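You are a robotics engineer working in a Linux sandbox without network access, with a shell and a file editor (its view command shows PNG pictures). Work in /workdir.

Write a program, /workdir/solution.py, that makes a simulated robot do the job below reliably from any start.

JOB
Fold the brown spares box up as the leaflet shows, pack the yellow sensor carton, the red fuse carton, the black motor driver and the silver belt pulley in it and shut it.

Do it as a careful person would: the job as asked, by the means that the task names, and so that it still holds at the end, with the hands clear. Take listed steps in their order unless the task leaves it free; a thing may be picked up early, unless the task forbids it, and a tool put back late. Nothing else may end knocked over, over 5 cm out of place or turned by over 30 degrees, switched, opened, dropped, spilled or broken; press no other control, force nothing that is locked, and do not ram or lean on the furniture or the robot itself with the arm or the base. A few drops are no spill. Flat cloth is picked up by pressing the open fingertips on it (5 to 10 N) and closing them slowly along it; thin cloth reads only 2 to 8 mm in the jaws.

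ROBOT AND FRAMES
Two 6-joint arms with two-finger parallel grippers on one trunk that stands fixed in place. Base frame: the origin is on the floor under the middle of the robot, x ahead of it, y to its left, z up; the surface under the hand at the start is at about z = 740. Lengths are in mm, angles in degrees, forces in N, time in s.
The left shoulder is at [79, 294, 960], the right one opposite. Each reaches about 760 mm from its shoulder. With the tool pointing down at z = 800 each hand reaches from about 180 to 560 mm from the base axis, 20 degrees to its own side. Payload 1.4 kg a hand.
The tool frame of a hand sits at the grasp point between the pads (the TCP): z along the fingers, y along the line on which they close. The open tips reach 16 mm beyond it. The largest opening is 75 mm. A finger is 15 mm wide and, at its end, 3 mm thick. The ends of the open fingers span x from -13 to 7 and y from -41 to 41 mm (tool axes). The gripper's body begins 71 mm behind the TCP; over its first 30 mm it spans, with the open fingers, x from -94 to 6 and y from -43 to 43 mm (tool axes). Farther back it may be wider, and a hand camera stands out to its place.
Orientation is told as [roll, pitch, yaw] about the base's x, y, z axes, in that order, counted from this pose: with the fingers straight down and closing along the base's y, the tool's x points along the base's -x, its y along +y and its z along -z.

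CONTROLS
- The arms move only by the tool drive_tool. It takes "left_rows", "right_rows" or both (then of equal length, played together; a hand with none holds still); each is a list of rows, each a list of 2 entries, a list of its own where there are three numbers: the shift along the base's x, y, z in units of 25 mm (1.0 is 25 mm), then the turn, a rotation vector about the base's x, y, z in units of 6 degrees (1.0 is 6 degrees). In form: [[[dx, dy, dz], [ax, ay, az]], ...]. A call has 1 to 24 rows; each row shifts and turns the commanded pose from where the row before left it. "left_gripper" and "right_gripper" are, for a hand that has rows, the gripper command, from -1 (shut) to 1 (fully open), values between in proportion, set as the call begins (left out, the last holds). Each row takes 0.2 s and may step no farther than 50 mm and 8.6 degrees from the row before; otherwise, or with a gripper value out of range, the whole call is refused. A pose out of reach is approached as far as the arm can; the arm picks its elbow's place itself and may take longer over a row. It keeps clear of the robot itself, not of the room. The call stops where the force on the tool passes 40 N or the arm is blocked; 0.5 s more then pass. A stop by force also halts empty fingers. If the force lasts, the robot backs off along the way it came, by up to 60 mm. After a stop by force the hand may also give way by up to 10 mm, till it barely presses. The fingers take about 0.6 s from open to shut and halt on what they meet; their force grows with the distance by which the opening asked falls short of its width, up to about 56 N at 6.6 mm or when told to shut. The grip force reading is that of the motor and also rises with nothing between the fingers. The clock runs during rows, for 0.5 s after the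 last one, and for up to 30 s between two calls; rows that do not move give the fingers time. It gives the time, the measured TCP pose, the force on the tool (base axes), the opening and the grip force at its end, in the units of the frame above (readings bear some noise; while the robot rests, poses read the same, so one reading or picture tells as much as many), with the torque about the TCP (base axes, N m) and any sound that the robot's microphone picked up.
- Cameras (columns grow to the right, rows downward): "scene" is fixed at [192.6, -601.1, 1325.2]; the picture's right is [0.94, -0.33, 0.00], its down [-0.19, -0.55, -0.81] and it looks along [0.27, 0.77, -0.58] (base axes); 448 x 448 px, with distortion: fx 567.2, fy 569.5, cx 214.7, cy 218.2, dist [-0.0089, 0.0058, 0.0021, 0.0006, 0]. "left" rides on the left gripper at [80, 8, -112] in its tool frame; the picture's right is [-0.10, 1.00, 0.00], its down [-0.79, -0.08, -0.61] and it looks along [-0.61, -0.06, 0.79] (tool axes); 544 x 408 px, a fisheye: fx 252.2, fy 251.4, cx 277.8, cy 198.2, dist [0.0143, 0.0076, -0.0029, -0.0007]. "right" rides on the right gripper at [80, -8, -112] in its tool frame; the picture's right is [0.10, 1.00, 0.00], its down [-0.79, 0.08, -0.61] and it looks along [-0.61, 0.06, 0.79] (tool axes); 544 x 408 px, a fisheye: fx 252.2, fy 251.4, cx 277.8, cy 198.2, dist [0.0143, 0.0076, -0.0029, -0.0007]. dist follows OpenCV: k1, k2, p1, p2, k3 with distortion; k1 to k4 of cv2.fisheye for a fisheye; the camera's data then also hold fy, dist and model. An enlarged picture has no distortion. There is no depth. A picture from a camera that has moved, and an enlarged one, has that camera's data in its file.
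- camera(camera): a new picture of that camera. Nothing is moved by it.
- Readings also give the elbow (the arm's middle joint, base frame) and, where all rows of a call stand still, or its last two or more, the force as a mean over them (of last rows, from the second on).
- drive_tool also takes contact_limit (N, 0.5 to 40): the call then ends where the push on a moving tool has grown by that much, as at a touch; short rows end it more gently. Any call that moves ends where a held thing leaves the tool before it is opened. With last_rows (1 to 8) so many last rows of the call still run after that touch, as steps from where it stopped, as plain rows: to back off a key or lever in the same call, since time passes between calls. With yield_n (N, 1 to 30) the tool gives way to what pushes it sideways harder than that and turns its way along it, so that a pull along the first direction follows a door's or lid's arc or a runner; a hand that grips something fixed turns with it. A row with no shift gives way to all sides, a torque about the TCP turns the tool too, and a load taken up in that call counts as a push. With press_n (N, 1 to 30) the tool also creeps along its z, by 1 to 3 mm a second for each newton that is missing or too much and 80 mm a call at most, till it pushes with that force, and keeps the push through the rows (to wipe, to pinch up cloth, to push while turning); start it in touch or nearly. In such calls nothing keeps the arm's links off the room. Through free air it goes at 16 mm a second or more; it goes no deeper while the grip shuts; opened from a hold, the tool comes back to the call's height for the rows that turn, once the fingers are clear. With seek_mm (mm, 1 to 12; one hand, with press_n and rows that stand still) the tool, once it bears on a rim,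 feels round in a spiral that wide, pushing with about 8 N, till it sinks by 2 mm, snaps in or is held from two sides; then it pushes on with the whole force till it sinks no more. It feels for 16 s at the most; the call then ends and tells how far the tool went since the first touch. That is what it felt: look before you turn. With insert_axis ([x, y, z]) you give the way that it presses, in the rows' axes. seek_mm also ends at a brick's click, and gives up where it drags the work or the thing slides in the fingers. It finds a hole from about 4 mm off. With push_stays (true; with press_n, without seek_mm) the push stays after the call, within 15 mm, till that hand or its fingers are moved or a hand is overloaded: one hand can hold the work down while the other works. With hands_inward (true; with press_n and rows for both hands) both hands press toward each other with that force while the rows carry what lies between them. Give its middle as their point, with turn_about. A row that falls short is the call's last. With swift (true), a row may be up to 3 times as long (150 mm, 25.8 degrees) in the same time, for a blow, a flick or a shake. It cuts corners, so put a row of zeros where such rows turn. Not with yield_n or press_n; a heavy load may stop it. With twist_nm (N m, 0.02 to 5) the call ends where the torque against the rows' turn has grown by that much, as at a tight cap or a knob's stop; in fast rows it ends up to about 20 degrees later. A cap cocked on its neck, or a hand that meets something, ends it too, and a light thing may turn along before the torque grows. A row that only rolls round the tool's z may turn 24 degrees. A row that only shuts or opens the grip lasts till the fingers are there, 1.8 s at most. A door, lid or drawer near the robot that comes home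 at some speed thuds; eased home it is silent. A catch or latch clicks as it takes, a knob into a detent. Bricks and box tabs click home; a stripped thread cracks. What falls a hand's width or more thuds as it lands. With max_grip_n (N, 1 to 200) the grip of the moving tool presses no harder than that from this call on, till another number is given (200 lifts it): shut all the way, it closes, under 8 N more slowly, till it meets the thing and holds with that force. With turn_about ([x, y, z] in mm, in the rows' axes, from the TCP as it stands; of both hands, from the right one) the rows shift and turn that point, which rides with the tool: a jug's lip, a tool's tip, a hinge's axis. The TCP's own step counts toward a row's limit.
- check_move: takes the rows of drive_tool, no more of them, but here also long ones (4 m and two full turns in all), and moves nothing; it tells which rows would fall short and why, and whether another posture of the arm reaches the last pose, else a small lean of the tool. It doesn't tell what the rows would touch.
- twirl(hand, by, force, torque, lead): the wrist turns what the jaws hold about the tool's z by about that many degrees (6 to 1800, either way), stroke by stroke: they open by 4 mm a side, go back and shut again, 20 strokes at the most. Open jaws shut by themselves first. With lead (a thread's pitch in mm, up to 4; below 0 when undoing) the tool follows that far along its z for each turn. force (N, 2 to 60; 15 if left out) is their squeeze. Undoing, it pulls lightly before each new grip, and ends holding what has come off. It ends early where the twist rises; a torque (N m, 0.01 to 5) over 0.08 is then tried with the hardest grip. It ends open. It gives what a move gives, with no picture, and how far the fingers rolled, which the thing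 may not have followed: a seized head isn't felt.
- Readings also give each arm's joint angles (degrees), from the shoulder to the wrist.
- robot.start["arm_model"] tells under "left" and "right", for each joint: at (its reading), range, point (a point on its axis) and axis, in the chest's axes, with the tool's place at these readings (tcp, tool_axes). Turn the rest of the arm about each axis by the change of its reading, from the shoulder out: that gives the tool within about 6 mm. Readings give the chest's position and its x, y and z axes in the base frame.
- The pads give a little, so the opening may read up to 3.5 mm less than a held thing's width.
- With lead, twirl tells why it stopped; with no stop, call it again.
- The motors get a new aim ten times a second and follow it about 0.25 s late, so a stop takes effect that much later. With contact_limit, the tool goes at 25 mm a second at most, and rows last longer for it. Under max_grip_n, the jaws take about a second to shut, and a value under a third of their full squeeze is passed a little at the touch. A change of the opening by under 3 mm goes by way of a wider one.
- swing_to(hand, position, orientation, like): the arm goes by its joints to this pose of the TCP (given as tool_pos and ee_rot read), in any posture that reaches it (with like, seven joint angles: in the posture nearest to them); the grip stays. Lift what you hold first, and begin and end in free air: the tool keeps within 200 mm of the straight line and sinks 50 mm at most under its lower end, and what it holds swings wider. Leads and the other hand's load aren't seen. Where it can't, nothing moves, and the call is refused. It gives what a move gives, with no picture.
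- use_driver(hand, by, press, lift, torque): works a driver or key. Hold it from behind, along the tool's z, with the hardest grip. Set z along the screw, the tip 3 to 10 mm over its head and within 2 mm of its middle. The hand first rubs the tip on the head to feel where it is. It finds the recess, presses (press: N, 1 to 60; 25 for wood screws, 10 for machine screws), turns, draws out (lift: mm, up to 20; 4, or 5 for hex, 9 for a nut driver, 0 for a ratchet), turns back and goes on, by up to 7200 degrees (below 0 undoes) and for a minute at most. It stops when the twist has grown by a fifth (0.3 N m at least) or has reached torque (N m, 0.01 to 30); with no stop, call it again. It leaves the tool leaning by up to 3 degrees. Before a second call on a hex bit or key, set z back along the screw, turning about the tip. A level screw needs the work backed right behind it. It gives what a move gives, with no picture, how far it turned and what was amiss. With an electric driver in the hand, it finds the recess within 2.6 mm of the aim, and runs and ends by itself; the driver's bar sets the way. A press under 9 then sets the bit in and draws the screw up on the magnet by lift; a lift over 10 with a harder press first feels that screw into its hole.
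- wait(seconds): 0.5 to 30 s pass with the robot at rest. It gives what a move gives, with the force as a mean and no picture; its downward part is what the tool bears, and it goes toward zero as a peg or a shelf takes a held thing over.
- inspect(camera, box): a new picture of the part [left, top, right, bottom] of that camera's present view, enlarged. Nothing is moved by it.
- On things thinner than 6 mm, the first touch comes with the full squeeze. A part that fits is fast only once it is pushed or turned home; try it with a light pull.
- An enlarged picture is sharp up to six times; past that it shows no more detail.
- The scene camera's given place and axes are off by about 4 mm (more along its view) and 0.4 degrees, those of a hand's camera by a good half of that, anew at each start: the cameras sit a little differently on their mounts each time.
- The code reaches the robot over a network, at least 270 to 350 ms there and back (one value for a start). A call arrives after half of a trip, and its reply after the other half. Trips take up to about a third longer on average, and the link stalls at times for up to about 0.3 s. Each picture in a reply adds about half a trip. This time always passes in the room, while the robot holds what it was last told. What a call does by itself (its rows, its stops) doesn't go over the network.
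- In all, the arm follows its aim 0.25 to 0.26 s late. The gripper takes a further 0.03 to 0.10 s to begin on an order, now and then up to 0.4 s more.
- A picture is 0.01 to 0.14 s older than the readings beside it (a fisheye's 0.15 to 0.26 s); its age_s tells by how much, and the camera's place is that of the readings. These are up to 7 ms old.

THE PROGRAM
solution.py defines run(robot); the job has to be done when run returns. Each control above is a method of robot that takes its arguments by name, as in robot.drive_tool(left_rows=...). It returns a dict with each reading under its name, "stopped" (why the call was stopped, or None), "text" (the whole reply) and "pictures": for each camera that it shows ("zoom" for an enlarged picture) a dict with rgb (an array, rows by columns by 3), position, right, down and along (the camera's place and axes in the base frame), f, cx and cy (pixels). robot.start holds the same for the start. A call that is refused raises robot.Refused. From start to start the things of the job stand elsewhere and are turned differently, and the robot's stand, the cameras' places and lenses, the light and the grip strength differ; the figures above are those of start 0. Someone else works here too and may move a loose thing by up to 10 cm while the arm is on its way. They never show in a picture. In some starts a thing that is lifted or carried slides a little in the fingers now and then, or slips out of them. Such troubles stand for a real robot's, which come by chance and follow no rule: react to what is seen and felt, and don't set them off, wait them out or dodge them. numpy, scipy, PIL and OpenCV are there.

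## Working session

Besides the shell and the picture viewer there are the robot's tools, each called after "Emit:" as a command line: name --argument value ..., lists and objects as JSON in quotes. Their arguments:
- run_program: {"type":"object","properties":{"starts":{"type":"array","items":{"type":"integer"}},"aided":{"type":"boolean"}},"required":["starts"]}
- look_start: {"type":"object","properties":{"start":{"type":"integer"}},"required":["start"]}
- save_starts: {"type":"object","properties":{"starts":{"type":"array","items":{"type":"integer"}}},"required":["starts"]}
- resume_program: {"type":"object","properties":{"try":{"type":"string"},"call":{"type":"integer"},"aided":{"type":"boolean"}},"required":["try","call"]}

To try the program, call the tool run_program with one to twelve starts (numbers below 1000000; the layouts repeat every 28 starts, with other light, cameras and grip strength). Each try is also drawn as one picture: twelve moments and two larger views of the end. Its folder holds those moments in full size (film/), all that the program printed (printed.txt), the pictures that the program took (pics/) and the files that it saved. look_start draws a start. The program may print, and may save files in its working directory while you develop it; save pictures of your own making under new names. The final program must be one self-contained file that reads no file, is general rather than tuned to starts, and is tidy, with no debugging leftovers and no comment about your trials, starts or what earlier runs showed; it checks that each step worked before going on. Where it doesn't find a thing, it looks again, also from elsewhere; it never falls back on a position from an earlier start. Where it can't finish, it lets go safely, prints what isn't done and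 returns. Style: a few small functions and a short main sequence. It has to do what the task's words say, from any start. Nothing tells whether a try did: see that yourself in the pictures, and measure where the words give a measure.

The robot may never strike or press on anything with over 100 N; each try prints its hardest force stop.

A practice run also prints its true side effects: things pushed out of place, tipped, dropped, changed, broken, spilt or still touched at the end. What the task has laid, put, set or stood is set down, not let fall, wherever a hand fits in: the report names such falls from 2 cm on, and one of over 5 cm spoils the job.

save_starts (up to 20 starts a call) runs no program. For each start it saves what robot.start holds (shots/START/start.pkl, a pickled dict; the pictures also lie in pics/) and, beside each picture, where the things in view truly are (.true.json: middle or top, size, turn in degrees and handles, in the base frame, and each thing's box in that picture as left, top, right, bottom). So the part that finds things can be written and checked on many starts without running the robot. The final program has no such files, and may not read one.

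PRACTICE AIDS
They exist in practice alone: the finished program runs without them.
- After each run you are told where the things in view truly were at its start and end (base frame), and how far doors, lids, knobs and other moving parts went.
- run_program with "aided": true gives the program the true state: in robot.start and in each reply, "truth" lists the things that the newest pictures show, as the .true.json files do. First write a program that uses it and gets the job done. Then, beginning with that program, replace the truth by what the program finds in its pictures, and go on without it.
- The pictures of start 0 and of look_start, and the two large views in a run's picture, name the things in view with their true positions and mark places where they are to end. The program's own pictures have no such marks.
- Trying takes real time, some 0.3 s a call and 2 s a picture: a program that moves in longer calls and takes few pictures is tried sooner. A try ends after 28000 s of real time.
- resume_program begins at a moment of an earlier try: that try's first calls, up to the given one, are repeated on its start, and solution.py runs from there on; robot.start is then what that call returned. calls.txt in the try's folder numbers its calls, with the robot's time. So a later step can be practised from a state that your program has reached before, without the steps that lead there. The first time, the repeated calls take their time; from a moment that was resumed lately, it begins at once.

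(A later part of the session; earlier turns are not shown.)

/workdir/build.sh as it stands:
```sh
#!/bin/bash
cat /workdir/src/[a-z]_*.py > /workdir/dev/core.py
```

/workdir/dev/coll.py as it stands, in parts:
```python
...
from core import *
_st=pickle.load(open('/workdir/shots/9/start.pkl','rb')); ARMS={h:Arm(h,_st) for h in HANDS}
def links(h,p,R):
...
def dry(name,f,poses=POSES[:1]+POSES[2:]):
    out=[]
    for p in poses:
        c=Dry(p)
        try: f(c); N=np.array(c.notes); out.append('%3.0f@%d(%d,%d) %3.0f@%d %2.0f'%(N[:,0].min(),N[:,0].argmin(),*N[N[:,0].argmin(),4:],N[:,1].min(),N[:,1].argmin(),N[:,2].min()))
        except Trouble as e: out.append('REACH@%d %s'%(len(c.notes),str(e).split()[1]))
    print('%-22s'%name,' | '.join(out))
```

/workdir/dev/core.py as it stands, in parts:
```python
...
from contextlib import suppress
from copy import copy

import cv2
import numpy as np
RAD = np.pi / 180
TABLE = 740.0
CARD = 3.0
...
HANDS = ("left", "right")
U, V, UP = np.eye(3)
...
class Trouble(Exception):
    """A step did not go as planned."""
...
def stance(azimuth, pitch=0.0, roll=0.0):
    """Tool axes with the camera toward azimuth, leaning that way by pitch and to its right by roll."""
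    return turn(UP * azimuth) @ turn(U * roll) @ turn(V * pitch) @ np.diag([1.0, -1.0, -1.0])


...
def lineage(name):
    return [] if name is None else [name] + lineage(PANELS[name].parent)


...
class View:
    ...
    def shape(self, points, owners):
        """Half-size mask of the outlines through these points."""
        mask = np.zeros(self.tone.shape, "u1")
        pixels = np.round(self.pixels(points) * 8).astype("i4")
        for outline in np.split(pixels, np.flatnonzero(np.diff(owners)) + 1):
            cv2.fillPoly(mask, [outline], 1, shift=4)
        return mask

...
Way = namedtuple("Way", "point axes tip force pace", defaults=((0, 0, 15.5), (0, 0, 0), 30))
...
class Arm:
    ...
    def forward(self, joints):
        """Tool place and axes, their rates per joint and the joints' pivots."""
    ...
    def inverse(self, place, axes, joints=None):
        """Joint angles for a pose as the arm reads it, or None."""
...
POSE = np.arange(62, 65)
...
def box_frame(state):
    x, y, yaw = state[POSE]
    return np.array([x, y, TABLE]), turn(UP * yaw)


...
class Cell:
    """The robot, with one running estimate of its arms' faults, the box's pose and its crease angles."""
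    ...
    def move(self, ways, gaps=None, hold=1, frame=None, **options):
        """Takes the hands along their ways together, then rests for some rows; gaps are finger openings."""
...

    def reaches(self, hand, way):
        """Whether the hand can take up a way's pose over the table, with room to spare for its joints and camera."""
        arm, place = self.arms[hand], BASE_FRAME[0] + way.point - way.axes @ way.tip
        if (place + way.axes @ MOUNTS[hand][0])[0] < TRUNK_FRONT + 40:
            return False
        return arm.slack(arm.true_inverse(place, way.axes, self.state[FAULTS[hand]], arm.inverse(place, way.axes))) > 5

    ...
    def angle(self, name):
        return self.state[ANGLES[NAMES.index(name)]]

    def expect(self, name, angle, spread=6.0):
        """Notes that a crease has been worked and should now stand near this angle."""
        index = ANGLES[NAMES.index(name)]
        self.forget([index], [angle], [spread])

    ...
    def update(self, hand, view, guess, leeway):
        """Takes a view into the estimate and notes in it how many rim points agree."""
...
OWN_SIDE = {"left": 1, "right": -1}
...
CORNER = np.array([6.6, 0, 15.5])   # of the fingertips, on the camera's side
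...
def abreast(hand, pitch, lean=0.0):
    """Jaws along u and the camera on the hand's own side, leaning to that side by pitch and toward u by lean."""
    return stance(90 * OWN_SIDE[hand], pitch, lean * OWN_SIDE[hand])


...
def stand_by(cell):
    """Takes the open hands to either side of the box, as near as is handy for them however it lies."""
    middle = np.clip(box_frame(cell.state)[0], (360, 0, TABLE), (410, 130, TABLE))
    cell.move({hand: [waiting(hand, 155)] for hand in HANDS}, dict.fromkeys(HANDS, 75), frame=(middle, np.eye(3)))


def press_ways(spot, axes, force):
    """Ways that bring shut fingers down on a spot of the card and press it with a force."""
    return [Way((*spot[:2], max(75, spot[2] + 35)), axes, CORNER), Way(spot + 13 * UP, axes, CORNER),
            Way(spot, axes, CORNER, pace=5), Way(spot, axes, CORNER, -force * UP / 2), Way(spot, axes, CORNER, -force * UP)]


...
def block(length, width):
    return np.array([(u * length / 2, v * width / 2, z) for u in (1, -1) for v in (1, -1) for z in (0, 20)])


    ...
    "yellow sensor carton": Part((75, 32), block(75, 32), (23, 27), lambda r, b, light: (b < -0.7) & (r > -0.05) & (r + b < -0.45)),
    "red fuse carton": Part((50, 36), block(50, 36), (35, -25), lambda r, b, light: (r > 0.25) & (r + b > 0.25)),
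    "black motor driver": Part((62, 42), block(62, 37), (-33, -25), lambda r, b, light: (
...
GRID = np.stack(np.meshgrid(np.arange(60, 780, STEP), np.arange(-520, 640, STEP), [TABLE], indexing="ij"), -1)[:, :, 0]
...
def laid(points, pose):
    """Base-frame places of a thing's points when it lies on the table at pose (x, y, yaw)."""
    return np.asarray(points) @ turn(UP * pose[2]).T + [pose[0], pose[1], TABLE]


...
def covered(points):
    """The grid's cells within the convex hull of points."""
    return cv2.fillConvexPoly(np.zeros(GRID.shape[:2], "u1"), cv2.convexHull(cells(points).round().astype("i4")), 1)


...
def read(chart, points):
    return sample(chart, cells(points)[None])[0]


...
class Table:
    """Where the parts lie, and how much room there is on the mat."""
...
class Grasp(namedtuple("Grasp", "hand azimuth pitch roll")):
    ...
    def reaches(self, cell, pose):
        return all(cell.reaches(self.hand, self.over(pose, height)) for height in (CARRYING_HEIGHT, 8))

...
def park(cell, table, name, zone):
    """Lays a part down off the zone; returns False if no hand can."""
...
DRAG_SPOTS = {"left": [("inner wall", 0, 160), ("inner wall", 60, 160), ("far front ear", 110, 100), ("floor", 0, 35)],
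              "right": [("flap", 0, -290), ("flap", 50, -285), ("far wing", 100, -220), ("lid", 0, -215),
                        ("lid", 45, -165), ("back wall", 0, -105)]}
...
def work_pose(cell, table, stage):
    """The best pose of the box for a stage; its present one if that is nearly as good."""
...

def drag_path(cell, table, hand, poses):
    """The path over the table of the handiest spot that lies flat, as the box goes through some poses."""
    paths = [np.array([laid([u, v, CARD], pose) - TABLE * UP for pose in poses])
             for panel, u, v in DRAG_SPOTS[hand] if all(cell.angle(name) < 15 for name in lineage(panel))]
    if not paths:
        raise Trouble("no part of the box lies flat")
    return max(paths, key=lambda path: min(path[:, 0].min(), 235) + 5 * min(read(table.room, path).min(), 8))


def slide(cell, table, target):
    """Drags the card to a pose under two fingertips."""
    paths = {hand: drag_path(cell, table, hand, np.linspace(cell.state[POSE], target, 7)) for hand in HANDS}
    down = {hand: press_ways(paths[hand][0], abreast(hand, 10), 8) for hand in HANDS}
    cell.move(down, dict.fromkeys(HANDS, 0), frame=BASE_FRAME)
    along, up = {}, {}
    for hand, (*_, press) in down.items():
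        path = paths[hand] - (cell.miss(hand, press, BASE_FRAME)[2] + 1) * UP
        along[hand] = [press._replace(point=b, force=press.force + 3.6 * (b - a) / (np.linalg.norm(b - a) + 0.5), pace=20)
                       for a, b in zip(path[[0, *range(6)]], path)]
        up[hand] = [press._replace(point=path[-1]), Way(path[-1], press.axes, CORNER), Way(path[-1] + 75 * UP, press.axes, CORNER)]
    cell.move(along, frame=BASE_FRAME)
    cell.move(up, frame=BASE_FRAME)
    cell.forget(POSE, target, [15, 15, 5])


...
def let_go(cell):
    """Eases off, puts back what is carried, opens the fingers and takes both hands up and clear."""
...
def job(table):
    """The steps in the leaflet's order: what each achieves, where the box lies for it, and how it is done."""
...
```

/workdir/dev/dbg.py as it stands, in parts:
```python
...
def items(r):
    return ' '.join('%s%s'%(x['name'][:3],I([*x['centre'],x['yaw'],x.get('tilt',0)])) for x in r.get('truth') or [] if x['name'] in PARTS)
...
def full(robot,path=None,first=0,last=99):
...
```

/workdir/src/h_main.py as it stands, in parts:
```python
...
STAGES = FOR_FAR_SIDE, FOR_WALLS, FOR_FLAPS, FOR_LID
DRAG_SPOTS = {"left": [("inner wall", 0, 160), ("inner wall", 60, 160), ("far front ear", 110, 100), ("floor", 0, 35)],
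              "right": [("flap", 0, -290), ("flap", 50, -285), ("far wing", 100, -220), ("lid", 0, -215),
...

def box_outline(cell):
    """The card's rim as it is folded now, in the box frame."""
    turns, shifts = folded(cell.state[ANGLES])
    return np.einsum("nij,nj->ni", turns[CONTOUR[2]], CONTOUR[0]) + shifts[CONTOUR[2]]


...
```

```bash
cd /workdir && cp -r src bak/src_097 && python - <<'E'
import re
p='src/h_main.py'; s=open(p).read()
a=s.index('def drag_path'); b=s.index('    cell.move(down, dict.fromkeys')
s=s[:a]+'''def drag(cell, table, hand, poses):
    """The path of the handiest spot that lies flat, as the box goes through some poses, and a stance that can follow it."""
    paths = [np.array([laid([u, v, CARD], pose) - TABLE * UP for pose in poses])
             for panel, u, v in DRAG_SPOTS[hand] if all(cell.angle(name) < 15 for name in lineage(panel))]
    paths.sort(key=lambda path: -min(path[:, 0].min(), 235) - 5 * min(read(table.room, path).min(), 8))
    for path, azimuth in product(paths, (90, 110, 130)):
        axes = stance(azimuth * OWN_SIDE[hand], 10)
        if all(cell.reaches(hand, Way(point + height * UP, axes, CORNER), 12) for point in path for height in (0, 75)):
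            return path, axes
    raise Trouble(f"the {hand} hand finds no spot by which to slide the box")


def slide(cell, table, target):
    """Drags the card to a pose under two fingertips."""
    paths, down = {}, {}
    for hand in HANDS:
        paths[hand], axes = drag(cell, table, hand, np.linspace(cell.state[POSE], target, 7))
        down[hand] = press_ways(paths[hand][0], axes, 8)
'''+s[b:]
open(p,'w').write(s)
p='src/a_geometry.py'; s=open(p).read()
s=s.replace('from copy import copy\n','from copy import copy\nfrom itertools import product\n'); open(p,'w').write(s)
p='src/d_cell.py'; s=open(p).read()
s=s.replace('def reaches(self, hand, way):','def reaches(self, hand, way, spare=5):').replace('arm.inverse(place, way.axes))) > 5','arm.inverse(place, way.axes))) > spare'); open(p,'w').write(s)
E
./build.sh; cat > tmp/t18.py <<'E'
import sys; sys.path.insert(0,'dev')
from coll import *
import core
class T: room=np.full(GRID.shape[:2],50,'f4')
P=[(292,131,23),(411,50,-14),(350,-41,-27),(372,113,-39),(284,63,-2),(415,0,-11),(303,-52,-15),(272,97,26),(341,157,13),(354,124,-10),(367,24,-23),(263,209,53),(324,17,-34),(269,139,1),
(250,240,60),(240,200,40),(300,250,50),(380,220,30),(430,150,10),(440,-60,-20),(300,-90,-45),(260,-60,-55),(380,-80,-55),(400,150,-50),(240,50,50),(240,0,0),(330,0,45),(450,60,30),(300,200,-20)]
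_d=core.drag
def d(c,t,h,ps):
    p,a=_d(c,t,h,ps); o,F=box_frame(c.state); info.append('%s%s az%.0f'%(h[0],((p[0]+TABLE*UP-o)@F).round()[:2],np.arctan2(a[1,0],a[0,0])/RAD)); return p,a
core.drag=d
for p in P:
    info=[]
    def f(c): stand_by(c); slide(c,T,np.array([375,65,0.])); stand_by(c)
    dry(str(p),f,[p]); print('      ',info)
E
python tmp/t18.py
```

```text
(292, 131, 23)         137@0(6,6)  73@1 27
       ['l[ 60. 160.] az90', 'r[   0. -290.] az-90']
(411, 50, -14)         137@4(6,6) 128@1 37
       ['l[ -0. 160.] az90', 'r[   0. -290.] az-90']
(350, -41, -27)        134@0(6,6)  54@1 23
       ['l[  0. 160.] az90', 'r[  50. -285.] az-90']
(372, 113, -39)        137@0(6,6) 102@1 32
       ['l[ -0. 160.] az90', 'r[ 100. -220.] az-90']
(284, 63, -2)          136@0(6,6)  63@1 28
       ['l[  0. 160.] az90', 'r[   0. -290.] az-90']
(415, 0, -11)          136@0(6,6) 145@2 34
       ['l[ -0. 160.] az90', 'r[  -0. -290.] az-90']
(303, -52, -15)        134@0(6,6)  66@1 22
       ['l[ -0. 160.] az90', 'r[  50. -285.] az-90']
(272, 97, 26)          137@4(6,6)  44@1 21
       ['l[ 60. 160.] az90', 'r[   0. -290.] az-90']
(341, 157, 13)         137@0(6,6)  93@1 29
       ['l[ -0. 160.] az90', 'r[   0. -290.] az-90']
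(354, 124, -10)        137@0(6,6)  93@1 34
       ['l[  0. 160.] az90', 'r[   0. -290.] az-90']
(367, 24, -23)         135@0(6,6)  43@1 22
       ['l[  0. 160.] az90', 'r[  -0. -290.] az-90']
(263, 209, 53)         REACH@1 right
       ['l[110. 100.] az90']
(324, 17, -34)         134@0(6,6)  73@1 31
       ['l[  0. 160.] az90', 'r[ 100. -220.] az-90']
(269, 139, 1)          137@0(6,6)  54@1 23
       ['l[ -0. 160.] az90', 'r[   0. -290.] az-90']
(250, 240, 60)         REACH@1 right
       ['l[-0. 35.] az90']
(240, 200, 40)         137@0(6,6)  49@1 19
       ['l[110. 100.] az90', 'r[   0. -290.] az-90']
(300, 250, 50)         REACH@1 right
       ['l[110. 100.] az110']
(380, 220, 30)         REACH@1 right
       ['l[  0. 160.] az90']
(430, 150, 10)         137@0(6,6) 144@2 29
       ['l[ -0. 160.] az90', 'r[  -0. -290.] az-90']
(440, -60, -20)        136@0(6,6) 128@1 24
       ['l[ -0. 160.] az90', 'r[  -0. -290.] az-90']
(300, -90, -45)         78@3(6,6)  17@1 26
       ['l[  0. 160.] az90', 'r[   0. -105.] az-90']
(260, -60, -55)        REACH@1 right
       ['l[ -0. 160.] az90']
(380, -80, -55)        REACH@1 left
       []
(400, 150, -50)        137@0(6,6)  86@1 29
       ['l[  0. 160.] az90', 'r[ 100. -220.] az-90']
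(240, 50, 50)          136@0(6,6)  25@1 23
       ['l[110. 100.] az90', 'r[  -0. -290.] az-90']
(240, 0, 0)            134@0(6,6)  29@1 17
       ['l[  0. 160.] az90', 'r[   0. -290.] az-90']
(330, 0, 45)           134@0(6,6)  50@1 22
       ['l[ 60. 160.] az90', 'r[  -0. -290.] az-90']
(450, 60, 30)          REACH@1 right
       ['l[ -0. 160.] az90']
(300, 200, -20)        137@0(6,6)  41@1 21
       ['l[ -0. 160.] az90', 'r[  50. -285.] az-90']
```

```bash
cd /workdir && python - <<'E'
p='src/h_main.py'; s=open(p).read()
a=s.index('DRAG_SPOTS = '); b=s.index('\n\ndef box_outline')
s=s[:a]+'''DRAG_SPOTS = {"left": [("inner wall", 0, 160), ("inner wall", 60, 160), ("inner wall", -60, 160),
                       ("far front ear", 110, 100), ("near front ear", -110, 100), ("floor", 0, 35)],
              "right": [("flap", 0, -290), ("flap", 50, -285), ("flap", -50, -285), ("far wing", 100, -220),
                        ("near wing", -100, -220), ("lid", 0, -215), ("lid", 45, -165), ("back wall", 0, -105)]}
'''+s[b:]
s=s.replace('''    for path, azimuth in product(paths, (90, 110, 130)):
        axes = stance(azimuth * OWN_SIDE[hand], 10)
''','''    for path, (azimuth, pitch) in product(paths, [(90, 10), (120, 18), (150, 26)]):
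        axes = stance(azimuth * OWN_SIDE[hand], pitch)
''').replace('CORNER), 12) for point','CORNER), 10) for point')
open(p,'w').write(s)
E
./build.sh; python tmp/t18.py | paste - - | sed 's/  */ /g'
```

```text
(292, 131, 23) 137@0(6,6) 73@1 27	 ['l[ 60. 160.] az90', 'r[ 0. -290.] az-90']
(411, 50, -14) 137@4(6,6) 128@1 37	 ['l[ -0. 160.] az90', 'r[ 0. -290.] az-90']
(350, -41, -27) 134@0(6,6) 54@1 23	 ['l[ 0. 160.] az90', 'r[ 50. -285.] az-90']
(372, 113, -39) 137@0(6,6) 102@1 32	 ['l[ -0. 160.] az90', 'r[ 100. -220.] az-90']
(284, 63, -2) 136@0(6,6) 63@1 28	 ['l[ 0. 160.] az90', 'r[ 0. -290.] az-90']
(415, 0, -11) 136@0(6,6) 145@2 34	 ['l[ -0. 160.] az90', 'r[ -0. -290.] az-90']
(303, -52, -15) 134@0(6,6) 66@1 22	 ['l[ -0. 160.] az90', 'r[ 50. -285.] az-90']
(272, 97, 26) 137@4(6,6) 44@1 21	 ['l[ 60. 160.] az90', 'r[ 0. -290.] az-90']
(341, 157, 13) 137@0(6,6) 93@1 29	 ['l[ -0. 160.] az90', 'r[ 0. -290.] az-90']
(354, 124, -10) 137@0(6,6) 93@1 34	 ['l[ 0. 160.] az90', 'r[ 0. -290.] az-90']
(367, 24, -23) 135@0(6,6) 43@1 22	 ['l[ 0. 160.] az90', 'r[ -0. -290.] az-90']
(263, 209, 53) 137@0(6,6) 38@1 16	 ['l[110. 100.] az90', 'r[ 0. -290.] az-150']
(324, 17, -34) 134@0(6,6) 73@1 31	 ['l[ 0. 160.] az90', 'r[ 100. -220.] az-90']
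(269, 139, 1) 137@0(6,6) 54@1 23	 ['l[ -0. 160.] az90', 'r[ 0. -290.] az-90']
(250, 240, 60) 89@2(6,7) -5@2 14	 ['l[-0. 35.] az90', 'r[ -50. -285.] az-150']
(240, 200, 40) 137@0(6,6) 49@1 19	 ['l[110. 100.] az90', 'r[ 0. -290.] az-90']
(300, 250, 50) 137@0(6,6) -4@2 23	 ['l[110. 100.] az120', 'r[ -50. -285.] az-150']
(380, 220, 30) 137@0(6,6) 46@2 18	 ['l[ 0. 160.] az90', 'r[ 0. -290.] az-150']
(430, 150, 10) 137@0(6,6) 144@2 29	 ['l[ -0. 160.] az90', 'r[ -0. -290.] az-90']
(440, -60, -20) 136@0(6,6) 128@1 24	 ['l[ -0. 160.] az90', 'r[ -0. -290.] az-90']
(300, -90, -45) 78@3(6,6) 17@1 26	 ['l[ 0. 160.] az90', 'r[ 0. -105.] az-90']
(260, -60, -55) REACH@1 right	 ['l[ -0. 160.] az90']
(380, -80, -55) 137@4(6,6) 46@1 21	 ['l[ -0. 160.] az150', 'r[ 100. -220.] az-90']
(400, 150, -50) 137@0(6,6) 86@1 29	 ['l[ 0. 160.] az90', 'r[ 100. -220.] az-90']
(240, 50, 50) 136@0(6,6) 25@1 23	 ['l[110. 100.] az90', 'r[ -0. -290.] az-90']
(240, 0, 0) 134@0(6,6) 29@1 17	 ['l[ 0. 160.] az90', 'r[ 0. -290.] az-90']
(330, 0, 45) 134@0(6,6) 50@1 22	 ['l[ 60. 160.] az90', 'r[ -0. -290.] az-90']
(450, 60, 30) 138@4(6,6) 40@2 31	 ['l[ -0. 160.] az90', 'r[ 0. -290.] az-150']
(300, 200, -20) 137@0(6,6) 41@1 21	 ['l[ -0. 160.] az90', 'r[ 50. -285.] az-90']
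```

```bash
cd /workdir && python - <<'E'
import re,ast
s=open('dev/core.py').read()
t=ast.parse(s)
names=[n.name for n in ast.walk(t) if isinstance(n,(ast.FunctionDef,ast.ClassDef))]+[x.id for n in t.body if isinstance(n,ast.Assign) for tt in n.targets for x in ast.walk(tt) if isinstance(x,ast.Name)]
for n in set(names):
    if len(re.findall(r'\b'+n+r'\b',s))<2: print('unused',n)
print(sorted([(n.end_lineno-n.lineno+1,n.name) for n in ast.walk(t) if isinstance(n,ast.FunctionDef)])[-15:], len([n for n in ast.walk(t) if isinstance(n,ast.FunctionDef)]))
E
for f in src/*.py; do awk -v f=$f 'length>120{print f":"NR":"length}' $f; done | wc -l;  for f in src/*.py; do awk -v f=$f 'length>124{print f":"NR":"length}' $f; done | wc -l; which black autopep8 yapf pyflakes ruff
```

```text
[(17, 'pinch_roll'), (18, 'pack'), (18, 'park'), (18, 'roll_front'), (20, 'drive'), (21, 'flatten'), (21, 'lead'), (21, 'sightings'), (21, 'turn_ears_in'), (22, 'camera_mount'), (22, 'pick_up'), (23, 'shut_lid'), (25, 'fold_up'), (28, 'roll_over'), (29, 'blank_panels')] 171
46
30which: no black in (/usr/local/sbin:/usr/local/bin:/usr/sbin:/usr/bin:/sbin:/bin)
which: no autopep8 in (/usr/local/sbin:/usr/local/bin:/usr/sbin:/usr/bin:/sbin:/bin)
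which: no yapf in (/usr/local/sbin:/usr/local/bin:/usr/sbin:/usr/bin:/sbin:/bin)
which: no pyflakes in (/usr/local/sbin:/usr/local/bin:/usr/sbin:/usr/bin:/sbin:/bin)
which: no ruff in (/usr/local/sbin:/usr/local/bin:/usr/sbin:/usr/bin:/sbin:/bin)
```

```bash
cd /workdir && for f in src/*.py; do awk -v f=$f 'length>120{print substr(f,5,1)":"NR":"$0}' $f; done
```

```text
b:80:        steps = np.linalg.norm(shade[:, 2:] - shade[:, :-2], axis=-1) * card[:, :-2] * (1 - np.abs(np.arange(-4, 5)) / 12)
d:75:    return gaps[use], -np.c_[slopes, np.cross(points - view.place, slopes) * RAD], np.c_[slopes[:, :2], by_yaw, by_angle]
d:95:        return np.array(self.reply[hand + "_tool_pos"], float), turn(UP * yaw) @ turn(V * pitch) @ turn(U * roll) @ DOWNWARD
d:133:                                           **{hand + "_gripper": gap / 37.5 - 1 for hand, gap in gaps.items()}, **options)
d:139:            return self.after_stop({hand: path[max(row, 2):] or path[-1:] for hand, path in paths.items()}, row >= last - hold)
d:148:        """The paths to go on with if a stop is harmless: a held thing has left, or a push at a move's end is blocked."""
d:181:        return arm.slack(arm.true_inverse(place, way.axes, self.state[FAULTS[hand]], arm.inverse(place, way.axes))) > spare
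d:189:        euler = np.array([np.arctan2(tilt[2, 1], tilt[2, 2]), -np.arcsin(tilt[2, 0]), np.arctan2(tilt[1, 0], tilt[0, 0])])
d:243:        return Fit(state, np.linalg.inv(total), int((np.abs(gaps - slopes @ step) < 1).sum()), change @ stiffness @ change)
e:31:            Way(spot, axes, CORNER, pace=5), Way(spot, axes, CORNER, -force * UP / 2), Way(spot, axes, CORNER, -force * UP)]
e:105:            cell.move({self.hand: [self.beside(along, 12, 6, self.nail), above, above, spot._replace(point=spot.point - UP, pace=4),
e:122:                force = turn(np.cross(self.outward, UP) * angle) @ inward * push + self.lift * min(angle / 13, 1) * normal
e:136:            ways.append(Way(rim - reach * self.rim(along, max(angle, flush))[1], self.axes(-undercut), self.pad, force * self.lift))
e:146:        """Pushes the upright panel on, step by step as it gives, till it is pressed on its parent; returns whether it is."""
e:168:        """Leads the raised panel upright, or on till it lies flat, and lets it spring back; returns whether it got there."""
e:182:        entry += [entry[-1]._replace(force=np.interp(first, [25, 60], [1, 0]) * (-1.25 * self.lift * self.outward - UP))] * 2
e:238:        point = on_panel(cell, name, (sign * 110, end * (73 + reach), CARD / 2), {name: min(angle, 146), PANELS[name].parent: 90})[0]
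e:270:    cell.move({"right": [astride(71, behind, 80, 30)] * 2 + [astride(71, behind, pace=14), astride(71, -46)]}, {"right": 44})
e:273:    cell.move({"right": [astride(71, -46, pace=4), astride(71, -85), astride(71, -85, 80, 20), waiting("right")]}, {"right": 44})
e:304:    """Rolls the inner wall over the ears with one finger while the other backs the front wall; returns whether it went over."""
f:16:    "yellow sensor carton": Part((75, 32), block(75, 32), (23, 27), lambda r, b, light: (b < -0.7) & (r > -0.05) & (r + b < -0.45)),
f:20:    "silver belt pulley": Part((39, 39), disc(39), (-45, 27), lambda r, b, light: (np.hypot(r, b) < 0.14) & (light > 0.85)),
f:82:        if sample((view.mat | view.card).astype("f4"), ring).mean() > 0.5 and likeness(view, part.shape, seed, patch) > 0.4:
f:112:        regions = cv2.connectedComponents(mat | cv2.dilate(blank, round_brush(4)) | cv2.dilate(self.taken(), round_brush(7)))[1]
f:145:        return sum((covered(self.footprint(name)) for name in self.parts if name != but), np.zeros(GRID.shape[:2], "u1"))
f:174:    """The handiest grasp across a part's width that one of the hands can reach, with some to spare if it can; or None."""
f:229:        cell.move({hand: [grasp.over(first, 44), grasp.over(first, CARRYING_HEIGHT)]}, {hand: opening}, frame=BASE_FRAME, max_grip_n=200)
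f:248:    cell.move({hand: [laying.over(pose, cell.tip(hand, GRIP)[2]), *laying.descent(pose), laying.over(pose, 7, 5)]}, hold=2, frame=BASE_FRAME)
f:255:    cell.move({hand: [laying.over(pose, 35, pace=8), laying.over(pose, CARRYING_HEIGHT, pace=15)]}, hold=0, frame=BASE_FRAME)
f:273:    return name in table.parts and (np.abs((laid(PARTS[name].shape, table.parts[name]) - origin) @ frame)[:, :2] < bounds).all()
f:279:        if name in table.packed and is_inside(cell, table, name, (69, 60)) or tries > 2 and is_inside(cell, table, name, (88, 80)):
g:23:    cell.move({hand: [way._replace(point=way.point + 60 * UP, pace=30)] * 2 + [way] for hand, way in grips.items()}, {"left": 44, "right": 64})
g:30:               "left": [hold] * 3 + [hold._replace(point=hold.point + 60 * UP, pace=30), waiting("left", 130)]}, dict.fromkeys(HANDS, 60))
g:41:    return Way(np.maximum(point, [0, -999, 80 * np.sin(lean * RAD) + 8]), stance(180, 5, -lean), CORNER + 39.5 * V, force, 14)
g:58:               "left": [fingertip((0, 110, 80), pace=30), fingertip((0, 95, 42), pace=20), stop()]}, {"left": 0, "right": 75})
g:63:    cell.move({"right": [cradle(cell, last)], "left": [stop(), fingertip((0, 125, 50), pace=20), fingertip((0, 125, 95), pace=20)]})
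g:77:    cell.move({"left": [tuck(cell, 156, flap, push * part) for flap, part in zip(np.linspace(first + 20, 114, 4), (0.3, 0.55, 0.8, 1))],
g:79:    cell.move({"left": [tuck(cell, 164, 114, push), tuck(cell, 172, 110, push)], "right": [cradle(cell, 164, push), cradle(cell, 174, push)]})
g:85:    cell.move({"left": [ways[0]._replace(point=(0, 90, 105)), ways[0]._replace(point=(0, 48, 105)), ways[1]._replace(pace=6), *ways[2:]],
h:30:        cramped = np.r_[16 - read(table.room, laid(stage.landings, pose)), 16 - read(table.to_fixtures, laid(outline, pose)).min()]
h:33:    poses = [stage.ideal + np.array([x, y, 0]) * stage.leeway for x in np.arange(-2, 2.1, 0.5) for y in np.arange(-2, 2.1, 0.2)]
h:45:    """The path of the handiest spot that lies flat, as the box goes through some poses, and a stance that can follow it."""
h:66:        along[hand] = [press._replace(point=b, force=press.force + 3.6 * (b - a) / (np.linalg.norm(b - a) + 0.5), pace=20)
h:68:        up[hand] = [press._replace(point=path[-1]), Way(path[-1], press.axes, CORNER), Way(path[-1] + 75 * UP, press.axes, CORNER)]
h:114:    cell.move({hand: [Way((440, 40 + 180 * OWN_SIDE[hand], 140), stance(180, 25))] for hand in HANDS}, hold=2, frame=BASE_FRAME)
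h:123:            return cell.move({hand: [Way(place - BASE_FRAME[0] + shift, axes, (0, 0, 0), -force * UP, 10)]}, hold=2, frame=BASE_FRAME)
```

```bash
cd /workdir && cp dev/core.py tmp/core_before.py && cat > tmp/reg.py <<'E'
"""replays a fake robot through both versions and compares every call"""
import sys,pickle,importlib.util,numpy as np
def load(p):
    sp=importlib.util.spec_from_file_location('m',p); m=importlib.util.module_from_spec(sp); sp.loader.exec_module(m); return m
def record(m):
    st=pickle.load(open('/workdir/shots/9/start.pkl','rb')); calls=[]
    class R:
        start=st
        class Refused(Exception): pass
    class V: agreeing=100
    class C(m.Cell):
        def __init__(s):
            m.Cell.__init__(s,R); s.state[m.POSE]=(390,60,1); s.gaps=dict.fromkeys(m.HANDS,75)
            for h,y in (('left',200),('right',-140)):
                a=s.arms[h]; a.command=np.array([330,y,880.]),m.abreast(h,10); a.joints=a.inverse(*a.command); a.goal=*a.command,np.zeros(3)
        def look(s,h,creases=(),leeway=1,shapes=()):
            calls.append(('look',h,list(creases),leeway,len(shapes)))
            for n in creases: s.expect(n,(-38 if len(creases)>1 else 25 if s.angle(n)<0 and ('near' in n) else 72) if n.endswith(" ear") else 45 if "wall" in n else 90)
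            if shapes: s.expect('front wall',90)
            return V
        def joints(s,h): return s.arms[h].joints if s.arms[h].joints is not None else m.Cell.joints(s,h)
        def gap(s,h): return max(s.gaps[h],30)
        def pause(s,t): calls.append(('pause',t))
        def swing(s,*a): calls.append(('swing',repr(a)))
        def reading(s,h): return s.arms[h].forward(s.joints(h))[:2]
        def drive(s,paths,gaps,hold,options):
            s.gaps.update(gaps)
            calls.append(('drive',sorted((h,np.round([np.r_[p,R.ravel()] for p,R in w],4).tolist()) for h,w in paths.items()),sorted(gaps.items()),hold,sorted(options.items())))
            for h,w in paths.items():
                if w: s.arms[h].command=w[-1]
            return {}
    c=C(); t=m.Table.__new__(m.Table); t.parts={n:np.array([520.,200-100*k,20*k]) for k,n in enumerate(m.PARTS)}; t.packed=set()
    t.room=t.to_fixtures=np.full(m.GRID.shape[:2],70,'f4'); known=dict(t.parts)
    def watch(views):
        for n in m.PARTS: known[n]=t.parts.setdefault(n,known[n])
    t.watch=watch
    def go(name,f):
        try: f()
        except m.Trouble as e: calls.append(('trouble',name,str(e))); print('  trouble',name,e)
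    go('slide',lambda:(m.stand_by(c),m.slide(c,t,np.array([375,65,0.]))))
    go('park',lambda:m.park(c,t,'red fuse carton',m.covered(m.laid(m.block(400,300),(375,65,0)))))
    for name,stage,f,*a in m.job(t):
        go(name,lambda:(m.stand_by(c),calls.append(('pose',stage and m.work_pose(c,t,stage).tolist())),f(c,*a)))
    go('let go',lambda:m.let_go(c))
    return calls
a,b=record(load('tmp/core_before.py')),record(load('dev/core.py'))
print(len(a),len(b))
for k,(x,y) in enumerate(zip(a,b)):
    if x!=y: print('DIFF at',k,str(x)[:300],'\n',str(y)[:300]); break
else: print('same')
E
python tmp/reg.py
```

```text
441 441
same
```

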